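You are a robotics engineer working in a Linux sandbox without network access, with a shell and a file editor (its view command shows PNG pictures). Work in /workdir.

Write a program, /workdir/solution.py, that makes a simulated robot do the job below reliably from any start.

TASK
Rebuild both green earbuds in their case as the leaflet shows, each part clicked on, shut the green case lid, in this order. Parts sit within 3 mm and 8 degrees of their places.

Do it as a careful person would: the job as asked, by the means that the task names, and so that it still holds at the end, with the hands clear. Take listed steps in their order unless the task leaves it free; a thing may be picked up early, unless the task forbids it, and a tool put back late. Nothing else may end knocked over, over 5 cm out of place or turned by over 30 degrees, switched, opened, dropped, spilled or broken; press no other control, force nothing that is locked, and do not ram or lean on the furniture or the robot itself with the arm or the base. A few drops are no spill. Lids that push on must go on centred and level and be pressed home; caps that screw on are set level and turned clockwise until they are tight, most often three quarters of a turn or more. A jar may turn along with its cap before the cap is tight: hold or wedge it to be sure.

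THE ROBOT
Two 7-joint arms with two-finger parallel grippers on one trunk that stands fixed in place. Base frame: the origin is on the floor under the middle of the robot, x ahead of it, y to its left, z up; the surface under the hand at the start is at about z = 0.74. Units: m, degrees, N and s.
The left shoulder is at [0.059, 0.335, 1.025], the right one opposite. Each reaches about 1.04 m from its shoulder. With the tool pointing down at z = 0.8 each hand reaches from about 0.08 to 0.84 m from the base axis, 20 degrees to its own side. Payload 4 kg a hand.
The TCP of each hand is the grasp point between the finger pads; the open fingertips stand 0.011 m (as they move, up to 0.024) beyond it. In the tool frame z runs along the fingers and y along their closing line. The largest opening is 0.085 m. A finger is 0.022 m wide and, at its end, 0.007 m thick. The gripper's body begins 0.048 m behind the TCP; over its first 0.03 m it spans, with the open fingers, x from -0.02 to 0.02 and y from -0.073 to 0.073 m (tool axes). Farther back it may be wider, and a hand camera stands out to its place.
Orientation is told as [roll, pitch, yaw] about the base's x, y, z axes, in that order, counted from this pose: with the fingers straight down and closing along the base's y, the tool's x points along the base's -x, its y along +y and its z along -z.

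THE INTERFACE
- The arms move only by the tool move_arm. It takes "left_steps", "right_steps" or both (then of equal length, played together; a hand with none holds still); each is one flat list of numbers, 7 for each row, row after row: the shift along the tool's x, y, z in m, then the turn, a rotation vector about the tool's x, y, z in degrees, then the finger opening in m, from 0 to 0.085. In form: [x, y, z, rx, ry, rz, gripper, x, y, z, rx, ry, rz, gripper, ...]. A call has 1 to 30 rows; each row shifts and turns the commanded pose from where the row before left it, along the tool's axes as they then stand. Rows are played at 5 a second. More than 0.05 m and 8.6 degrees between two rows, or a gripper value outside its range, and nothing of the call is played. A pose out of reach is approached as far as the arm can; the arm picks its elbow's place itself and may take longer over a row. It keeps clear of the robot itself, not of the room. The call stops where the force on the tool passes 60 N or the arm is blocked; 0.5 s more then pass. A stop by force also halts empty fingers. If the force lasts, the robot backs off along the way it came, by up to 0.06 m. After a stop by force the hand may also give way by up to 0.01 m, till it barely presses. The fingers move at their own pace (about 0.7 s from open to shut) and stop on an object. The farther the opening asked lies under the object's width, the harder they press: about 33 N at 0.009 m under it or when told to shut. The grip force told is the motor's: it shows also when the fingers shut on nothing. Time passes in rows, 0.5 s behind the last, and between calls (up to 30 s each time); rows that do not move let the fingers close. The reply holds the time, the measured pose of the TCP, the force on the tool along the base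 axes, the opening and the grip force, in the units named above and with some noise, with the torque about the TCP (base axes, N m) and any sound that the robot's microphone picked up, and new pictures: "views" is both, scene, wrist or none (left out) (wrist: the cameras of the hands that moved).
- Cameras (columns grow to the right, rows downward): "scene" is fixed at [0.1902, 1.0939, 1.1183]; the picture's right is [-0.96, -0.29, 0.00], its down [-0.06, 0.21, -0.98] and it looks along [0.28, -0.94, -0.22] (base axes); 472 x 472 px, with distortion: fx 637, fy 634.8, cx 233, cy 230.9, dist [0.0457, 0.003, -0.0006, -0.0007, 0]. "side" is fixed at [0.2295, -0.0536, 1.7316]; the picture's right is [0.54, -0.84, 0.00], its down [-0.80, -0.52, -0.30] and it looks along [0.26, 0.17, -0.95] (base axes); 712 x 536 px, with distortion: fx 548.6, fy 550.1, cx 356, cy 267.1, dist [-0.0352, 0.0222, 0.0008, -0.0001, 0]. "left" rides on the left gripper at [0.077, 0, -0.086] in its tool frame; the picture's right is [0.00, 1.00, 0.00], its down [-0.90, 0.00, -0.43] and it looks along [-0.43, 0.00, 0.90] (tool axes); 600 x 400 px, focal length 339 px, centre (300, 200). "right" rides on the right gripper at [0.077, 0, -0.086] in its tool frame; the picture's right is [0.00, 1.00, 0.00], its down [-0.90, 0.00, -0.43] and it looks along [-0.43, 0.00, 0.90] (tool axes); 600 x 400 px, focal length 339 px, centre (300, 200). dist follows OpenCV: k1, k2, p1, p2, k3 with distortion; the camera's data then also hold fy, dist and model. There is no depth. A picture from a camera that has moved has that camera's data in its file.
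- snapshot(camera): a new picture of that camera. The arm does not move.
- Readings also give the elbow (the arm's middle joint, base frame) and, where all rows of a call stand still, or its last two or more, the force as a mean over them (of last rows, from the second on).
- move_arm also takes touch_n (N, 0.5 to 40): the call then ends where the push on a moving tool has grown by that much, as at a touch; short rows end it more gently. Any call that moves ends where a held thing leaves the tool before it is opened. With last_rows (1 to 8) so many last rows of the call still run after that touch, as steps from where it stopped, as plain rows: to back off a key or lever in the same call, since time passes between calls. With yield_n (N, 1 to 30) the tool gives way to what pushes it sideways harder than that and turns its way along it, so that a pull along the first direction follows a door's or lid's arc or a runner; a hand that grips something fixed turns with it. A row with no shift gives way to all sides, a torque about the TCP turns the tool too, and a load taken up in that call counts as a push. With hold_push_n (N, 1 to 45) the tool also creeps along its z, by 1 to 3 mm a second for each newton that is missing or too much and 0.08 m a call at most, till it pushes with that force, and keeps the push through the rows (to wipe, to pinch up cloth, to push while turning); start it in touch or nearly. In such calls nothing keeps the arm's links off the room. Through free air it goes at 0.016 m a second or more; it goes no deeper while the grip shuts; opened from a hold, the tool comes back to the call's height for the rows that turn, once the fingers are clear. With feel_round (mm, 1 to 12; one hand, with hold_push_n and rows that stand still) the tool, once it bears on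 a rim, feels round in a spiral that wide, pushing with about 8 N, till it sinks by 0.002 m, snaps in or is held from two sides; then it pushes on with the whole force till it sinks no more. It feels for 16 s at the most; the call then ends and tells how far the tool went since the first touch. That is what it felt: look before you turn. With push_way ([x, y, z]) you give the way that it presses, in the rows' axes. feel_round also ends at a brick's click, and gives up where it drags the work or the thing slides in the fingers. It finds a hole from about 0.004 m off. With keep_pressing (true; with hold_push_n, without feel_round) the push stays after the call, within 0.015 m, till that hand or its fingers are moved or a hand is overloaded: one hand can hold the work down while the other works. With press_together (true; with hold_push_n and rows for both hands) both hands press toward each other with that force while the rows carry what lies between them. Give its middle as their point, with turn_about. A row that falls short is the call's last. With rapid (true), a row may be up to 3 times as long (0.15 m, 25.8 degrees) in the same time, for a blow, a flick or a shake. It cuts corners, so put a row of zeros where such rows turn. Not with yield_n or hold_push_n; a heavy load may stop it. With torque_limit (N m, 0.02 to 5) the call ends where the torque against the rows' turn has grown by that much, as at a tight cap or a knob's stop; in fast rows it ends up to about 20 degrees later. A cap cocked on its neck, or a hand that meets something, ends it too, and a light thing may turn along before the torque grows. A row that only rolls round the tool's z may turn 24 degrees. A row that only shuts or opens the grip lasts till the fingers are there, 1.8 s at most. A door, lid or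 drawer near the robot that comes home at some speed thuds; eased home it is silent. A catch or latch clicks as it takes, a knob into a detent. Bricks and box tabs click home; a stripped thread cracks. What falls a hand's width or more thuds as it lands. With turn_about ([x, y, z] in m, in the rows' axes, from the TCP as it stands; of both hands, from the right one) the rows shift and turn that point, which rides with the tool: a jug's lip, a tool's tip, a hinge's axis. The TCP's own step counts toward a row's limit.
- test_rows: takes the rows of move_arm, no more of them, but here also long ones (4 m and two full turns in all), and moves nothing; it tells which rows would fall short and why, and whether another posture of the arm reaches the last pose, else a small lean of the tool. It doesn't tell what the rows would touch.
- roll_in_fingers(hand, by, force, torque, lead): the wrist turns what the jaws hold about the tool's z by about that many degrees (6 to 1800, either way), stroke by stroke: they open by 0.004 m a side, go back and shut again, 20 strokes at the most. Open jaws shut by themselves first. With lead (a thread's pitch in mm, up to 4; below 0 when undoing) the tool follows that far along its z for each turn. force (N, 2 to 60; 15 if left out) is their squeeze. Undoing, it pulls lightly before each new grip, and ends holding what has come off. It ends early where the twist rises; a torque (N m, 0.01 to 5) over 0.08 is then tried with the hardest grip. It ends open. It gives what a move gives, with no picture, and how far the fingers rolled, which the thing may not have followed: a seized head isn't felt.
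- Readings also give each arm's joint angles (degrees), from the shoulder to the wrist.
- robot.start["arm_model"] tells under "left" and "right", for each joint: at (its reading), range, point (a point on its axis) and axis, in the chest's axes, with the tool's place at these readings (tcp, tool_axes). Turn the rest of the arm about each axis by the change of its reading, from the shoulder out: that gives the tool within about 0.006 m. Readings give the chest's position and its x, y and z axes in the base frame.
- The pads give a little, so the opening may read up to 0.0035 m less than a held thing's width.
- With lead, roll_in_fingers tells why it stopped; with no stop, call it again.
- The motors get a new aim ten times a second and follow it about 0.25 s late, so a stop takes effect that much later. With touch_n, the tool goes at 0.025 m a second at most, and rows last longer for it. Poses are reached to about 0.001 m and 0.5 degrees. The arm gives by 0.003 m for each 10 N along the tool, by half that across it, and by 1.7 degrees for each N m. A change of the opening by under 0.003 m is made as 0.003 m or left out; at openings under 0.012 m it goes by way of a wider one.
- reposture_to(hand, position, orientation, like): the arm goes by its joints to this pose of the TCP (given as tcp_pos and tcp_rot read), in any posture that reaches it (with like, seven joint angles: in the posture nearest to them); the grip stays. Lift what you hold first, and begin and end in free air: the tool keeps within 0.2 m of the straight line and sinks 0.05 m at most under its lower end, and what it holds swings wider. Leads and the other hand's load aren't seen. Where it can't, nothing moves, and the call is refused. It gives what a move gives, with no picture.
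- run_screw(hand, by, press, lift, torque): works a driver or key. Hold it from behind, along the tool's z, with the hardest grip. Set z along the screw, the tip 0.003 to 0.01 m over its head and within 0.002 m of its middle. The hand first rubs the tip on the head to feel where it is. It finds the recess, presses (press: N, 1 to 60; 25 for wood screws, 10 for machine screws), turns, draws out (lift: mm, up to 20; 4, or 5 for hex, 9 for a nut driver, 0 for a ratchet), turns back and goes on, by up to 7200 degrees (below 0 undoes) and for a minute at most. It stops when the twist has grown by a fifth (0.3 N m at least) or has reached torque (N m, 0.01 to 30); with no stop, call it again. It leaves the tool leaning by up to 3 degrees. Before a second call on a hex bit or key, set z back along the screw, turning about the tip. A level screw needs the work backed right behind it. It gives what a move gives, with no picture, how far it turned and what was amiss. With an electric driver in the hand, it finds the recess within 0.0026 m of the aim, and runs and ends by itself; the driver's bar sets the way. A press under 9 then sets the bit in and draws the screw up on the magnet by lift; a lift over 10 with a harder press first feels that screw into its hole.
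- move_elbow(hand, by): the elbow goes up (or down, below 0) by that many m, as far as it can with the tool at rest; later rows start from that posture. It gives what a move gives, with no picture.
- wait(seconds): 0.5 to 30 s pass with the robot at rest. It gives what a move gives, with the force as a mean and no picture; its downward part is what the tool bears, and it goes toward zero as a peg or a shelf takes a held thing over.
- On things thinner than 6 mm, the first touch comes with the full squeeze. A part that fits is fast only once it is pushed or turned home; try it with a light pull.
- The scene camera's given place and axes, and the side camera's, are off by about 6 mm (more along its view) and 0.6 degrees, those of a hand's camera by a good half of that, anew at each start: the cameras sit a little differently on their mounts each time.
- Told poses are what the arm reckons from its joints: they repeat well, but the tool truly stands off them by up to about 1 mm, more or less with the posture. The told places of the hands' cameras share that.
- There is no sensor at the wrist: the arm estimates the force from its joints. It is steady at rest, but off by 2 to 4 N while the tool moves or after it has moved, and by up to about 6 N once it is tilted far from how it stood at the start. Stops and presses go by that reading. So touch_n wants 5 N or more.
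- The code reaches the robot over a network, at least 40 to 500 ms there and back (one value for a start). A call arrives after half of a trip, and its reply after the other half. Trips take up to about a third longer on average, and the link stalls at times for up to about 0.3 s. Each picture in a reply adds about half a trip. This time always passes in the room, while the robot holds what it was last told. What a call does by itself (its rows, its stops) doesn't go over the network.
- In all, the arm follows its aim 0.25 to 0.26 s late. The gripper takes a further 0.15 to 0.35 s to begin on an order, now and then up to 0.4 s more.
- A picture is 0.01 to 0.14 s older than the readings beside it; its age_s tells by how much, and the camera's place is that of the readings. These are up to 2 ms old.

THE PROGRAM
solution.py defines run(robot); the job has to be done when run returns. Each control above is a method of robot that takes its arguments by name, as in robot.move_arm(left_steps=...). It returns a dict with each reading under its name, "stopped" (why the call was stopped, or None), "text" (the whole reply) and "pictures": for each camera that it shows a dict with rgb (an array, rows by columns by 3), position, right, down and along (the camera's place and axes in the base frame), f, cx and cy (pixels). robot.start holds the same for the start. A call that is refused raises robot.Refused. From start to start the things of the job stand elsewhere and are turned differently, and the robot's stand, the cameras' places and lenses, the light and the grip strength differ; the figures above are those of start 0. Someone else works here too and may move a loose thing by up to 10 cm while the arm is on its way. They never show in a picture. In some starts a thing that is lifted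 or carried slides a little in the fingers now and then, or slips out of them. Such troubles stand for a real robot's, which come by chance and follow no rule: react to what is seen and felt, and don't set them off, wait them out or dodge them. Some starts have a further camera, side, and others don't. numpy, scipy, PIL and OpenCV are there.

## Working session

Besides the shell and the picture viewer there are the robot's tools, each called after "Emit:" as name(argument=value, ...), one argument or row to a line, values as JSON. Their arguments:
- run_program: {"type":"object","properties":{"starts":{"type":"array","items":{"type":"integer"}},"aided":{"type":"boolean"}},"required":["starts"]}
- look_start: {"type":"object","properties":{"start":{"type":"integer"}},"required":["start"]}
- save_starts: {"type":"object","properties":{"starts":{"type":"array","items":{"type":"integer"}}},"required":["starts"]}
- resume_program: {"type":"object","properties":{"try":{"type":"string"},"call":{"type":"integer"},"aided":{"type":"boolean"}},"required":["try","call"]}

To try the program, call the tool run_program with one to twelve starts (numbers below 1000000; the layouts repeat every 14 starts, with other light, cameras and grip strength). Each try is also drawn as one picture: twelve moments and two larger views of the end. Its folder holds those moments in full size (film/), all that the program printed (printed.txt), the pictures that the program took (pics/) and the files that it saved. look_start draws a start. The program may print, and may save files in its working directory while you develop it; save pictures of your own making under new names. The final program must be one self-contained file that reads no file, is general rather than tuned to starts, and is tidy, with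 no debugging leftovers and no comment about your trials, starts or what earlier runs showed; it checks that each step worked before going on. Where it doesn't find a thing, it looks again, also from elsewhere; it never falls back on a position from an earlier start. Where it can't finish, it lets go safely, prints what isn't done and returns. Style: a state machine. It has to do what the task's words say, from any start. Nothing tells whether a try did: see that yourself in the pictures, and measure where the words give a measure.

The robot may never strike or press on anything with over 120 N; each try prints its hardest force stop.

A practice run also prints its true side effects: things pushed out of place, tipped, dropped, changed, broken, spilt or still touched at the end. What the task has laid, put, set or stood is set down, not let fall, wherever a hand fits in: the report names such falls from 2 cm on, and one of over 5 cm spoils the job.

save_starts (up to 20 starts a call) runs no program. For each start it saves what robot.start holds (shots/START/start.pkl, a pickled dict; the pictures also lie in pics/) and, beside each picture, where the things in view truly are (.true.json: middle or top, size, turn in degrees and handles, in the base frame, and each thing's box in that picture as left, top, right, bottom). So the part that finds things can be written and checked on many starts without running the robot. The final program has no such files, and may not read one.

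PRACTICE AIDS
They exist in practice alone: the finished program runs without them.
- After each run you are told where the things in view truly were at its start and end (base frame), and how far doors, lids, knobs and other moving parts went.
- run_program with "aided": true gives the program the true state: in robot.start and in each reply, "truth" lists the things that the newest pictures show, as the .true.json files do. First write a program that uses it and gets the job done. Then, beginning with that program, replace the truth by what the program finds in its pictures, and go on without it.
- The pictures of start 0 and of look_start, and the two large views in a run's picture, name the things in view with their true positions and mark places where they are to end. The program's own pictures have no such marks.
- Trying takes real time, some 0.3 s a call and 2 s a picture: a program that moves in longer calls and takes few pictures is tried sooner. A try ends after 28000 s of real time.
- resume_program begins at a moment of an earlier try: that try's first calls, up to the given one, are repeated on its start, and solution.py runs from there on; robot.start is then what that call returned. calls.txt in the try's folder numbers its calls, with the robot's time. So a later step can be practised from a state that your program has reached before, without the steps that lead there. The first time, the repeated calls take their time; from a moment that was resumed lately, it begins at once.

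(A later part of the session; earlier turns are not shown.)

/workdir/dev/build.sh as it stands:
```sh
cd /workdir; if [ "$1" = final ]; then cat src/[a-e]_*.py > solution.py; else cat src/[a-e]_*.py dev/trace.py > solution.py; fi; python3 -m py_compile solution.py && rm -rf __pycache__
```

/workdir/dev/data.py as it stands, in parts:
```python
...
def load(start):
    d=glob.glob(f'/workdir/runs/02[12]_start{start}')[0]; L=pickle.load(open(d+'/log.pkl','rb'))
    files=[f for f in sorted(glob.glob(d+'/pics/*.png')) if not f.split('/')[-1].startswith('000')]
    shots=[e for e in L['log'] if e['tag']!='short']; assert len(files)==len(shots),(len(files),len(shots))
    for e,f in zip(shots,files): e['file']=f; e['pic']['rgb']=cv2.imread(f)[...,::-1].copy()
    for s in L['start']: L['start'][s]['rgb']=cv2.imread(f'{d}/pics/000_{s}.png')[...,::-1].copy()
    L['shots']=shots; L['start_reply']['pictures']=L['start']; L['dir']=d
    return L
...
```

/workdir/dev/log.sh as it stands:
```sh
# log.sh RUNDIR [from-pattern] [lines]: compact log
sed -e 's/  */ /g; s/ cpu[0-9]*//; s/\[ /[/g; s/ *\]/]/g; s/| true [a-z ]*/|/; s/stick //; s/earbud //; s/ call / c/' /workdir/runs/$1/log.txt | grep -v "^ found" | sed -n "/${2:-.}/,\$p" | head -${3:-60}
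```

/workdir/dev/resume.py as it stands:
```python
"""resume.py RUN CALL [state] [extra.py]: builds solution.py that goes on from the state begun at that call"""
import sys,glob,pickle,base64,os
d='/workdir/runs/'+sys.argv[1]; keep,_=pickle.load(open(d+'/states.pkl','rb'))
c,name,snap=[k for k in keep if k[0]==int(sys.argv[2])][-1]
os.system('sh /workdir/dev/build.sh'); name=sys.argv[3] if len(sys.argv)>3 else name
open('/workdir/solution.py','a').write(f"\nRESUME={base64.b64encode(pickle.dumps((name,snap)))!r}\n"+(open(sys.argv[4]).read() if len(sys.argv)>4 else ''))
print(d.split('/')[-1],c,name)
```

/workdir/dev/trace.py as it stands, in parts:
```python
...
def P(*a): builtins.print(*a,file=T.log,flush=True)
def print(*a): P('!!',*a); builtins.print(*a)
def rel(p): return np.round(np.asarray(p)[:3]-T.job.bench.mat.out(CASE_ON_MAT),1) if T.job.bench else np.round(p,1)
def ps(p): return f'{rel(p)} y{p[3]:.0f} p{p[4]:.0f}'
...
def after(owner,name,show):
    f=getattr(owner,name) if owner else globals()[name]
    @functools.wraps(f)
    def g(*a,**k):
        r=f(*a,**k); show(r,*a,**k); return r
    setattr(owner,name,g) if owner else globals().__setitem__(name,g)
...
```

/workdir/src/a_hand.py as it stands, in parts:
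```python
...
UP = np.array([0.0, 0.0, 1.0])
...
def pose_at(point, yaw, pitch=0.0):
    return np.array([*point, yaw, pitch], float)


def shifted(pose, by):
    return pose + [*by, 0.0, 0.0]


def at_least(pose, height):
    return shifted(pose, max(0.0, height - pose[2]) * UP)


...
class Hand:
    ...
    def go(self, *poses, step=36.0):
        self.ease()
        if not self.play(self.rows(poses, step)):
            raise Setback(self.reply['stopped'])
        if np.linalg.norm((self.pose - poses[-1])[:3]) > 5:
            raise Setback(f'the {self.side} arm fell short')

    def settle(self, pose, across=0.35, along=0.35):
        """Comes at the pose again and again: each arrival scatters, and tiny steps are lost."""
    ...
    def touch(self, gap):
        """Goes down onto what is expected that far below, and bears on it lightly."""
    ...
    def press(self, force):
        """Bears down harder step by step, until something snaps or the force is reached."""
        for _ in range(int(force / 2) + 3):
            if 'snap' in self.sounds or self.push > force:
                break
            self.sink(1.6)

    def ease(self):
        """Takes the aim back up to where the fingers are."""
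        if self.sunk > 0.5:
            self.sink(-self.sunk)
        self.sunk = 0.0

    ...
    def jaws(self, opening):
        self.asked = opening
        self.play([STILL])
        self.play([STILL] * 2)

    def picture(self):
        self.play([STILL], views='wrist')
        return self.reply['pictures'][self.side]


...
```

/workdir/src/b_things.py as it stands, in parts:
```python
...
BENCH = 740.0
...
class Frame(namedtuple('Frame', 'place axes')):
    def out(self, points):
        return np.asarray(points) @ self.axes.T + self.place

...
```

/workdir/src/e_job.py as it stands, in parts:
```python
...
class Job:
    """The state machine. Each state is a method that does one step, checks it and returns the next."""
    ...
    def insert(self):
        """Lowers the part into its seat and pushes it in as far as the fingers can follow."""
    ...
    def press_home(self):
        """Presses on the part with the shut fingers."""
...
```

```bash
cd /workdir; sh dev/log.sh 031_start1 "study" 400 | grep "^ inhand\|^ press\|^insert\|^ done\|!!" | cut -c1-110 | awk '/^insert/{printf "%s %s %s:",$2,$3,$4;next} {print}'
```

```text
 inhand [-0.5 0.8] pic29 |[-85.2 -40. 39.] y180.0 T1 [-84.4 -40. 39.2]
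r body c102: press [11.5 13.7 11.4] y-0 p0 f6.7 o9.5 g17 < >
 press [2.3 13.6 13.1] y0 p0 f6.3 o0.0 g16 < >
 done pic31 |[0.8 14. 11.] y180.0 T0
 inhand [-0.3 1.] pic36 |[-87.2 -40. 39.] y-180.0 T0 [-86.2 -39.7 38.9]
r body c160: press [11.4 -12.9 11.4] y-0 p0 f5.6 o9.5 g17 < >
 press [3.2 -13.1 13.3] y-0 p-0 f6.3 o0.0 g16 < >
 done pic38 |[0.8 -13. 11.] y-180.0 T0
 inhand [1.3 1.2] pic47 |[-76.2 40. 41.] y0.0 T2 [-75.6 40. 40.3]
r battery c247: press [12.9 14.2 12.3] y0 p-0 f6.9 o6.0 g9 < >
 press [12. 14.4 13.7] y0 p-0 f3.6 o0.0 g16 < snap >
 done pic49 |[10.8 14. 13.] y0.0 T0
 inhand [1. 0.6] pic54 |[-76.2 40. 40.] y0.0 T2 [-75.1 39.7 39.6]
r battery c301: press [12.4 -13.3 12.4] y-0 p-0 f6.6 o6.0 g25 < >
 press [11.9 -13.1 13.7] y-0 p0 f2.5 o0.0 g16 < snap >
 done pic56 |[10.8 -13. 13.] y1.0 T0
 inhand [0.7 1.3] pic64 |[-86.2 40. 36.] y-180.0 T5 [-85.5 40.4 35.7]
r stem board: press [21. 14.7 17.6] y0 p-18 f3.3 o6.0 g8 < snap >
 done pic66 |[9.8 15. 16.] y-179.0 T0
 inhand [0.2 0.8] pic74 |[-85.2 40. 36.] y-179.0 T1 [-84.3 40. 36.2]
r stem board: press [21.1 -13.1 17.6] y0 p-18 f4.1 o6.0 g24 < snap >
 done pic76 |[10.8 -13. 16.] y-179.0 T0
 inhand [-1.1 0.3] pic81 |[-76.2 40. 41.] y0.0 T1 [-74.8 39.8 40.3]
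r stem lid: press [12. 13.7 12.6] y-0 p-0 f8.2 o9.5 g17 snap < snap >
 done pic83 |[9.8 14. 16.] y0.0 T0
 inhand [-0.8 1.] pic88 |[-76.2 40. 40.] y0.0 T1 [-75.4 39.6 39.]
r stem lid: press [12.1 -12.5 12.5] y0 p-0 f10.0 o9.5 g12 snap < snap >
 done pic90 |[9.8 -13. 16.] y0.0 T0
 inhand [0.5 0.4] pic95 |[-81.2 0. 39.] y-145.0 T0 [-80.4 0.4 39.3]
r speaker c623: press [-10.6 14. 13.8] y0 p0 f3.8 o12.0 g10 < snap >
 done pic97 |[-11.2 14. 15.] y-146.0 T0
 inhand [1. 0.9] pic102 |[-85.2 0. 39.] y84.0 T0 [-84.8 0.1 38.7]
r speaker c673: press [-11.3 -13.2 13.7] y0 p0 f5.2 o12.5 g10 < snap >
 done pic104 |[-11.2 -13. 15.] y83.0 T0
 inhand [0.3 0.4] pic112 |[-85.2 0. 41.] y51.0 T0 [-84.8 0.4 40.3]
r dome c757: press [-10.5 14.6 16.8] y0 p-0 f13.1 o16.5 g7 < >
 press [-11.4 13.9 25.8] y-0 p-0 f7.1 o0.0 g16 pop, snap < pop, snap >
 done pic114 |[-12.2 14. 21.] y51.0 T0
 inhand [-0.1 -0.1] pic119 |[-83.7 0.7 42.] y69.0 T0 [-83.6 1.3 41.7]
l dome c830: press [-9.6 -14.8 17.3] y-0 p-1 f14.3 o16.8 g9 < >
 press [-9.6 -15.7 25.] y-0 p-0 f15.7 o0.0 g16 snap < snap >
 done pic121 |[-10.7 -14.3 21.] y69.0 T0
 inhand [1. 1.4] pic126 |[-79.7 -0.3 41.] y-36.0 T1 [-79.8 -0.1 39.7]
l ear tip: press [-10.2 12.8 20.3] y1 p0 f8.9 o11.5 g15 snap < snap >
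 done pic128 |[-9.7 13.7 27.] y-36.0 T0
!! study: the battery is no longer where it was seen
 inhand [0.3 0.5] pic145 |[-79.7 -1.3 42.] y-165.0 T2 [-80.2 -1. 41.7]
l ear tip: press [-10.1 -14.9 22.4] y-0 p-0 f9.5 o12.0 g13 snap < snap >
 done pic147 |[-9.7 -14.3 27.] y-166.0 T0
 press [-5.1 -0.1 34.3] y-0 p-0 f10.1 o0.0 g16 < click >
!! Both earbuds are built and the lid is shut.
```

```bash
cd /workdir; grep -r -B3 -A2 "pop" runs/0[0-2]*/printed.txt runs/0[0-2]*/*.txt 2>/dev/null | grep -v "^--" | sort -u | cut -c1-230 | head -30; sh dev/log.sh 031_start2 "study . battery" 60 | grep "^ press\|^insert\|^ done\|!!\|jaws 14" | head -12;  python3 - <<'E'
import pickle
k,f=pickle.load(open('/workdir/runs/031_start2/states.pkl','rb'))
for t in f[-1][2] or f[-2][2] or [x for x in f if x[2]][-1][2]:
    if 'lid' in t['name'] or 'body' in t['name']: print({k:v for k,v in t.items() if k not in('box','boxes')})
E
```

```text
runs/013_start8/log.txt-   p=[-9.2 15.2 49.2] f=[-2.9 -1.4 21. ] o=0.0  
runs/013_start8/log.txt-   p=[-9.3 14.9 49.3] f=[-2.2 -0.4 14.9] o=0.0  
runs/013_start8/log.txt-   p=[-9.3 15.2 49. ] f=[-3.3 -1.4 25.5] o=0.0  
runs/013_start8/log.txt- touch -0.3 p=[44.  92.3 28. ] f=[-0.3 -0.1  1. ] o=22.0  
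runs/013_start8/log.txt-tip c=[44. 92.  8.] yaw=118.0 tilt=0 z=[ 4. 12.]
runs/013_start8/log.txt: left c=[-11.  14.  21.] yaw=26.0 tilt=0 z=[14. 27.] ['pop', 'snap']
runs/016_start8/log.txt- left c=[-11.  13.  21.] yaw=27.0 tilt=0 z=[14. 27.] []
runs/016_start8/log.txt- press p=[-10.9  14.2  50.6] f=[-0.3 -0.7  2.1] o=0.0  
runs/016_start8/log.txt- pressed c=[-11.  13.  21.] yaw=27.0 tilt=3 z=[14. 28.]
runs/016_start8/log.txt- touch -0.8
runs/016_start8/log.txt-tip c=[44. 92.  8.] yaw=118.0 tilt=0 z=[ 4. 12.] call 379.6
runs/016_start8/log.txt: left c=[-11.  14.  21.] yaw=26.0 tilt=0 z=[14. 27.] ['pop, snap']
runs/016_start8/log.txt: push 25.7/4 25.3/8 25.0/11 24.9/11 25.2/16 p=[-8.8 15.5 49.8] f=[-1.4 -0.3 16.5] o=0.0 pop, snap 
runs/017_start8/log.txt- left c=[-11.  13.  21.] yaw=26.0 tilt=0 z=[14. 27.] []
runs/017_start8/log.txt- press p=[-11.5  14.2  50.7] f=[-0.2  0.1  0.8] o=0.0  
runs/017_start8/log.txt- pressed c=[-11.  13.  21.] yaw=25.0 tilt=3 z=[14. 28.]
runs/017_start8/log.txt- touch -0.5
runs/017_start8/log.txt-tip c=[44. 92.  8.] yaw=118.0 tilt=0 z=[ 4. 12.] call 364.8
runs/017_start8/log.txt: left c=[-11.  14.  21.] yaw=24.0 tilt=0 z=[14. 27.] ['pop, snap', 'snap']
runs/017_start8/log.txt: push [] 25.8/3 25.7/4 25.5/6 25.6/18 25.0/16 p=[-10.   14.7  49.6] f=[-1.9 -2.3 15.7] o=0.0 pop, snap 
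insert l battery c310 t408
 press [11.7 13. 12.9] y-0 p-0 f5.7 o5.9 g7 < >
 jaws 14.0 [11.4 13.4 12.1] y-0 p0 f0.4 o14.0 g0 
 press [11.2 13.8 14.] y-0 p0 f6.4 o0.0 g22 < snap >
 done pic51 |[9.6 12.4 13.] y-180.0 T0
insert l battery c377 t491
 press [10.9 -13.9 12.8] y0 p0 f7.3 o5.9 g6 < >
 jaws 14.0 [10.8 -13.8 13.] y0 p0 f1.6 o14.0 g0 
 press [11.7 -13.7 14.3] y-0 p0 f6.2 o0.0 g22 < snap >
 done pic58 |[10.6 -14.6 13.] y180.0 T0
insert l stem board c439 t569
 press [20.7 13.2 17.7] y-0 p-18 f3.2 o5.9 g7 < snap >
{'name': 'earbud body', 'centre': [0.56, 0.016, 0.751], 'size': [0.044, 0.018, 0.005], 'yaw': 180.0, 'tilt': 0, 'foot_top_z': [0.749, 0.754]}
{'name': 'earbud body', 'centre': [0.559, 0.044, 0.751], 'size': [0.044, 0.018, 0.005], 'yaw': 180.0, 'tilt': 0, 'foot_top_z': [0.749, 0.754]}
{'name': 'stem lid', 'centre': [0.569, 0.044, 0.756], 'size': [0.025, 0.01, 0.006], 'yaw': -179.0, 'tilt': 0, 'foot_top_z': [0.753, 0.758]}
{'name': 'stem lid', 'centre': [0.485, 0.07, 0.78], 'size': [0.025, 0.01, 0.006], 'yaw': -1.0, 'tilt': 0, 'foot_top_z': [0.777, 0.783]}
{'name': 'green case lid', 'centre': [0.612, 0.03, 0.777], 'handles': [[0.615, 0.03, 0.806]], 'moves': 'turns', 'axis': [0.0, 1.0, 0.0], 'pivot': [0.588, 0.03, 0.753], 'now': 106.0, 'shut_open': [0.0, 106.0]}
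```

```bash
cd /workdir; cat > dev/x_pull.py <<'E'
STD=('time','left_','right_','chest','left joints','right joints')
def _call(r,h,rows,**k):
    extra=[l for l in h.reply['text'].split('\n') if l and not l.startswith(STD) and 'picture' not in l and 'truth' not in l]
    if h.pose[2]<772: P('      .',ps(h.pose),np.round(h.reply[h.side+'_wrist_force'],1),f'o{h.opening:.1f} g{h.squeeze:.0f}',' '.join(extra)[:90])
after(Hand,'play',_call)
def show(j,names):
    j.hand.picture(); c=j.bench.case.place
    for t in j.hand.reply['truth']:
        if t['name'] in names and np.linalg.norm(1000*np.array(t['centre'])-c)<45: P('   T',t['name'],rel(1000*np.array(t['centre'])),t['yaw'],t['tilt'],t['foot_top_z'])
def experiment(j):
    h=j.hand; names=('stem lid','earbud body')
    j.insert(); show(j,names)
    try: j.press_home()
    except Setback as e: P(e)
    show(j,names); h.jaws(18); p=pose_at(j.bench.case.out([11,13.5,15]),0); h.go(p,step=5.); h.jaws(6.5); h.go(shifted(p,10*UP),step=2.); show(j,names)
Job.experiment=experiment
E
python3 dev/resume.py 031_start2 700 experiment dev/x_pull.py
```

```text
031_start2 700 experiment
```

Emit:
resume_program(
  try="031_start2",
  call=700,
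  aided=true,
)

```text
start 2: the program ran to its end; ended at 971 s after 40 calls; force stops 0; side effects: eb cover0 is still touched; picture: runs/032_start2/film.png
truly, at the start (base frame, m): earbud body middle [0.639, 0.098, 0.745], turned -34.0 degrees; earbud body middle [0.65, 0.257, 0.742], turned 164.0 degrees; stick battery middle [0.531, 0.089, 0.746], turned -69.0 degrees; stem board middle [0.516, 0.186, 0.745], turned -78.0 degrees; stem lid middle [0.599, 0.182, 0.747], turned -104.0 degrees; earbud speaker middle [0.412, 0.099, 0.743], turned 166.0 degrees; earbud dome middle [0.594, -0.082, 0.751], turned 101.0 degrees; soft ear tip middle [0.397, 0.156, 0.744], turned -42.0 degrees; stick battery middle [0.477, -0.054, 0.746], turned -82.0 degrees; stem board middle [0.531, -0.029, 0.746], turned -108.0 degrees; stem lid middle [0.546, -0.127, 0.747], turned -85.0 degrees; earbud speaker middle [0.591, -0.232, 0.743], turned -107.0 degrees; earbud dome middle [0.417, -0.143, 0.747], turned 17.0 degrees; soft ear tip middle [0.495, 0.114, 0.748], turned -8.0 degrees; green case lid middle [0.611, 0.03, 0.777], turned to 106.0 degrees (shut 0.0, open 106.0); green earbud case middle [0.558, 0.03, 0.748], turned -90.0 degrees
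truly, at the end (base frame, m): earbud body middle [0.56, 0.016, 0.751], turned 180.0 degrees; earbud body middle [0.56, 0.043, 0.751], turned -179.0 degrees; stick battery middle [0.57, 0.043, 0.753], turned -179.0 degrees; stem board middle [0.57, 0.043, 0.756], turned -180.0 degrees; stem lid middle [0.57, 0.043, 0.767], turned -180.0 degrees; earbud speaker middle [0.412, 0.099, 0.743], turned 166.0 degrees; earbud dome middle [0.594, -0.082, 0.751], turned 101.0 degrees; soft ear tip middle [0.397, 0.156, 0.744], turned -42.0 degrees; stick battery middle [0.569, 0.016, 0.753], turned 180.0 degrees; stem board middle [0.569, 0.016, 0.756], turned 179.0 degrees; stem lid middle [0.546, -0.127, 0.747], turned -85.0 degrees; earbud speaker middle [0.591, -0.232, 0.743], turned -107.0 degrees; earbud dome middle [0.417, -0.143, 0.747], turned 17.0 degrees; soft ear tip middle [0.495, 0.114, 0.748], turned -8.0 degrees; green case lid middle [0.612, 0.029, 0.777], turned to 106.0 degrees (shut 0.0, open 106.0); green earbud case middle [0.559, 0.03, 0.748], turned -90.0 degrees
truly, parts that move: green case lid turns from 0 (shut) to 106 (open) degrees: 106 at the start, 105.9 to 106 on the way, 106 at the end
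Not done: the stem lid of the left earbud.
Not done: the stem lid of the right earbud.
Not done: the speaker of the left earbud.
Not done: the speaker of the right earbud.
Not done: the dome of the left earbud.
Not done: the dome of the right earbud.
Not done: the ear tip of the left earbud.
Not done: the ear tip of the right earbud.
Not done: shutting the lid.
```

```bash
cd /workdir; sh dev/log.sh 032_start2 . 70 | grep -v "Not done" | cut -c1-150
```

```text
insert l stem lid c0 t919
 outline [-0.1 -0.1] -0.3 0.96 pic1
 . [10.6 13.2 20.7] y-0 p-0 [-1.7 -0.3 1.2] o9.7 g10 
 . [11. 13.2 13.8] y-0 p-0 [-1.4 0.2 2.] o9.7 g10 stopped in row 11 (left hand): the force on the tool changed by as much as was asked; the 
 . [11.4 13.1 13.6] y-0 p-0 [-1.6 0.2 4.4] o9.7 g10 
 touch [11.4 13.1 13.6] y-0 p-0 f4.4 o9.7 g10 
 . [11.7 13.1 13.5] y-0 p-0 [-1.7 0.7 5.8] o9.7 g10 
 . [11.9 13.3 13.5] y-0 p-0 [-1.9 0.3 7.5] o9.7 g10 
 . [12.2 13.3 13.] y-0 p-0 [-2.7 0.5 9.8] o9.7 g10 
 . [12.4 13.2 12.4] y-0 p-0 [-3.1 1.5 11.] o9.7 g10 
 . [12.5 12.7 11.7] y-0 p-0 [-3.8 2.5 13.] o9.7 g11 
 . [12.4 12.6 11.6] y-0 p-1 [-3.5 2.3 14.7] o9.7 g11 
 press [12.4 12.6 11.6] y-0 p-1 f14.7 o9.7 g11 < >
 . [11.3 13.2 12.] y-0 p-0 [-0.5 -2.4 3.9] o9.7 g10 
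 . [11.1 12.6 12.1] y-0 p-0 [-0.4 -2. 2.6] o21.1 g0 
 . [11.1 12.7 12.] y-0 p-0 [-0.5 -1.9 2.9] o21.1 g0 
 jaws 21.0 [11.1 12.7 12.] y-0 p-0 f2.9 o21.1 g0 
 T body [0.6 -14.6 11.] -180.0 0 [0.749, 0.754]
 T body [0.6 13.4 11.] -180.0 0 [0.749, 0.754]
 T stem lid [9.6 13.4 16.] -180.0 0 [0.753, 0.758]
press_home l stem lid c16 t940
 . [10.7 12.9 23.4] y-0 p0 [-3.4 -0.5 0.7] o0.0 g24 
 . [11.9 13. 18.2] y-0 p0 [-1.2 -1. 1.3] o0.0 g22 stopped in row 12 (left hand): the force on the tool changed by as much as was asked; the 
 . [12.2 12.9 17.9] y-0 p0 [-1.4 -0.9 3.2] o0.0 g21 
 touch [12.2 12.9 17.9] y-0 p0 f3.2 o0.0 g21 
 . [12.4 12.5 17.7] y-0 p0 [-3. -0.8 4.6] o0.0 g22 
 . [12.3 12.5 17.6] y-0 p0 [-2.1 -0.7 6.8] o0.0 g22 
 . [12.4 12.3 17.4] y-0 p0 [-2.9 -0.3 9.2] o0.0 g22 
 . [12.5 12.1 17.3] y-0 p0 [-3.7 0. 10.4] o0.0 g22 
 . [12.5 11.8 17.] y-0 p0 [-4.6 0.8 13.9] o0.0 g22 
 . [12.5 11.6 16.9] y-0 p0 [-5.6 0.9 17.2] o0.0 g22 
 . [12.7 11.5 16.8] y-0 p0 [-7.2 0.9 20.4] o0.0 g22 
 . [12.6 11.4 16.7] y-0 p0 [-5.4 1.5 19.5] o0.0 g22 
 . [12.8 11.4 16.6] y-0 p0 [-7.1 1.4 24.7] o0.0 g22 
 press [12.8 11.4 16.6] y-0 p0 f24.7 o0.0 g22 < >
 . [11.8 12.1 17.9] y-0 p0 [-1.6 1.1 5.9] o0.0 g22 
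the stem lid did not go home
 T body [0.6 -14.6 11.] 180.0 0 [0.749, 0.754]
 T body [0.6 13.4 11.] 180.0 0 [0.749, 0.754]
 T stem lid [10.6 13.4 16.] -180.0 0 [0.753, 0.758]
 . [10.6 13.6 15.6] y-0 p0 [-2. -1.3 1.2] o17.9 g0 
 . [10.8 13.4 14.5] y-0 p-0 [-2.4 -0.9 2.1] o9.7 g10 
 . [10.8 13.5 14.4] y-0 p-0 [-2.3 -0.9 2.2] o9.7 g10 
 jaws 6.5 [10.8 13.5 14.4] y-0 p-0 f2.2 o9.7 g10 
 . [11.2 12.6 26.] y0 p0 [-2.5 -0.9 -0.1] o9.7 g11 
 . [11.1 12.8 25.8] y0 p0 [-2.5 -1. -0.1] o9.7 g11 
 T body [0.6 -14.6 11.] 180.0 0 [0.749, 0.754]
 T body [0.6 12.4 11.] -179.0 0 [0.749, 0.754]
 T stem lid [10.6 12.4 27.] -180.0 1 [0.764, 0.77]
end c40 1
```

```bash
cd /workdir; cat > dev/x_pull.py <<'E'
def show(j,names):
    j.hand.picture(); c=j.bench.case.place
    P('   T','; '.join(f"{t['name'][-5:]} {rel(1000*np.array(t['centre']))} {t['yaw']:.0f} T{t['tilt']}" for t in j.hand.reply['truth'] if t['name'] in names and np.linalg.norm(1000*np.array(t['centre'])-c)<45))
def experiment(j):
    h=j.hand; names=('stem lid','earbud body','stem board','stick battery'); case=j.bench.case
    def put(well):
        p=pose_at(case.out([11,well,20.5]),0); h.go(at_least(h.pose,BENCH+30),at_least(p,BENCH+30),p,step=8.); h.settle(p,across=.25,along=.8); h.sounds=''; h.touch(6); h.press(9); s='snap' in h.sounds; h.go(shifted(p,4*UP),step=3.); show(j,names); return s
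    for well in (13.5,13.5,-13.5):
        if put(well): return
    # turn it round on the mat
    p=pose_at(case.out([-60,0,14]),0); h.go(at_least(h.pose,BENCH+38),at_least(p,BENCH+38),at_least(pose_at(p[:3],180),BENCH+38),pose_at(p[:3],180)); h.touch(8); z=h.pose[2]; h.ease(); h.jaws(18)
    h.go(at_least(h.pose,BENCH+38),at_least(p,BENCH+38),p); h.settle(pose_at([*p[:2],z+.5],0)); h.jaws(6.5)
    put(13.5)
Job.experiment=experiment
E
python3 dev/resume.py 031_start2 700 experiment dev/x_pull.py
```

```text
031_start2 700 experiment
```

Emit:
resume_program(
  try="031_start2",
  call=700,
  aided=true,
)

```text
start 2: the program ran to its end; ended at 970 s after 36 calls; force stops 0; side effects: eb bud0 is still touched; eb cover0 is still touched; picture: runs/033_start2/film.png
truly, at the start (base frame, m): earbud body middle [0.639, 0.098, 0.745], turned -34.0 degrees; earbud body middle [0.65, 0.257, 0.742], turned 164.0 degrees; stick battery middle [0.531, 0.089, 0.746], turned -69.0 degrees; stem board middle [0.516, 0.186, 0.745], turned -78.0 degrees; stem lid middle [0.599, 0.182, 0.747], turned -104.0 degrees; earbud speaker middle [0.412, 0.099, 0.743], turned 166.0 degrees; earbud dome middle [0.594, -0.082, 0.751], turned 101.0 degrees; soft ear tip middle [0.397, 0.156, 0.744], turned -42.0 degrees; stick battery middle [0.477, -0.054, 0.746], turned -82.0 degrees; stem board middle [0.531, -0.029, 0.746], turned -108.0 degrees; stem lid middle [0.546, -0.127, 0.747], turned -85.0 degrees; earbud speaker middle [0.591, -0.232, 0.743], turned -107.0 degrees; earbud dome middle [0.417, -0.143, 0.747], turned 17.0 degrees; soft ear tip middle [0.495, 0.114, 0.748], turned -8.0 degrees; green case lid middle [0.611, 0.03, 0.777], turned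 to 106.0 degrees (shut 0.0, open 106.0); green earbud case middle [0.558, 0.03, 0.748], turned -90.0 degrees
truly, at the end (base frame, m): earbud body middle [0.559, 0.017, 0.762], turned -180.0 degrees; earbud body middle [0.559, 0.043, 0.751], turned -179.0 degrees; stick battery middle [0.569, 0.043, 0.753], turned -179.0 degrees; stem board middle [0.569, 0.043, 0.756], turned 180.0 degrees; stem lid middle [0.569, 0.016, 0.766], turned -180.0 degrees; earbud speaker middle [0.412, 0.099, 0.743], turned 166.0 degrees; earbud dome middle [0.594, -0.082, 0.751], turned 101.0 degrees; soft ear tip middle [0.397, 0.156, 0.744], turned -42.0 degrees; stem lid middle [0.546, -0.127, 0.747], turned -85.0 degrees; earbud speaker middle [0.591, -0.232, 0.743], turned -107.0 degrees; earbud dome middle [0.417, -0.143, 0.747], turned 17.0 degrees; soft ear tip middle [0.495, 0.114, 0.748], turned -8.0 degrees; green case lid middle [0.611, 0.03, 0.777], turned to 106.0 degrees (shut 0.0, open 106.0); green earbud case middle [0.558, 0.03, 0.748], turned -90.0 degrees; leaflet middle [0.797, 0.05, 0.873], turned -92.0 degrees; orange lead middle [0.42, -0.462, 0.742]
truly, parts that move: green case lid turns from 0 (shut) to 106 (open) degrees: 106 at the start, 105.9 to 106 on the way, 106 at the end
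Not done: the stem lid of the left earbud.
Not done: the stem lid of the right earbud.
Not done: the speaker of the left earbud.
Not done: the speaker of the right earbud.
Not done: the dome of the left earbud.
Not done: the dome of the right earbud.
Not done: the ear tip of the left earbud.
Not done: the ear tip of the right earbud.
Not done: shutting the lid.
```

```bash
cd /workdir; sh dev/log.sh 033_start2 . 70 | grep -v "Not done" | cut -c1-220
```

```text
 touch [10.7 13.1 15.3] y0 p0 f1.7 o9.7 g10 
 press [11.5 12.8 13.1] y0 p0 f10.6 o9.7 g10 < >
 T body [-0.4 -14.6 11.] -180 T0; body [0.6 12.4 11.] -180 T0; ttery [9.6 12.4 13.] -179 T0; board [9.6 12.4 16.] 179 T0; m lid [9.6 12.4 26.] 180 T1; ttery [9.6 -14.6 13.] -180 T0; board [9.6 -14.6 16.] 180 T0
 touch [11. 13.4 17.] y0 p0 f5.9 o9.7 g10 
 press [11.3 12.8 14.9] y0 p0 f10.1 o9.7 g11 < >
 T body [-0.4 -13.6 11.] -180 T0; body [-0.4 12.4 11.] -179 T0; ttery [9.6 12.4 13.] -179 T0; board [9.6 12.4 16.] 180 T0; m lid [9.6 12.4 27.] -180 T7; ttery [9.6 -13.6 13.] -180 T0; board [9.6 -13.6 16.] 180 T0
 touch [11.1 -13.9 13.9] y-0 p-0 f3.5 o9.7 g10 
 press [12. -14.4 12.2] y-0 p-0 f8.3 o9.7 g11 snap < snap >
 T body [-0.4 -13.6 22.] -180 T4; body [-0.4 12.4 11.] -179 T0; ttery [9.6 12.4 13.] -179 T0; board [9.6 12.4 16.] 180 T0; m lid [9.6 -14.6 26.] -180 T4; ttery [9.6 -13.6 23.] -180 T4; board [9.6 -14.6 26.] 180 T4
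end c36 1
```

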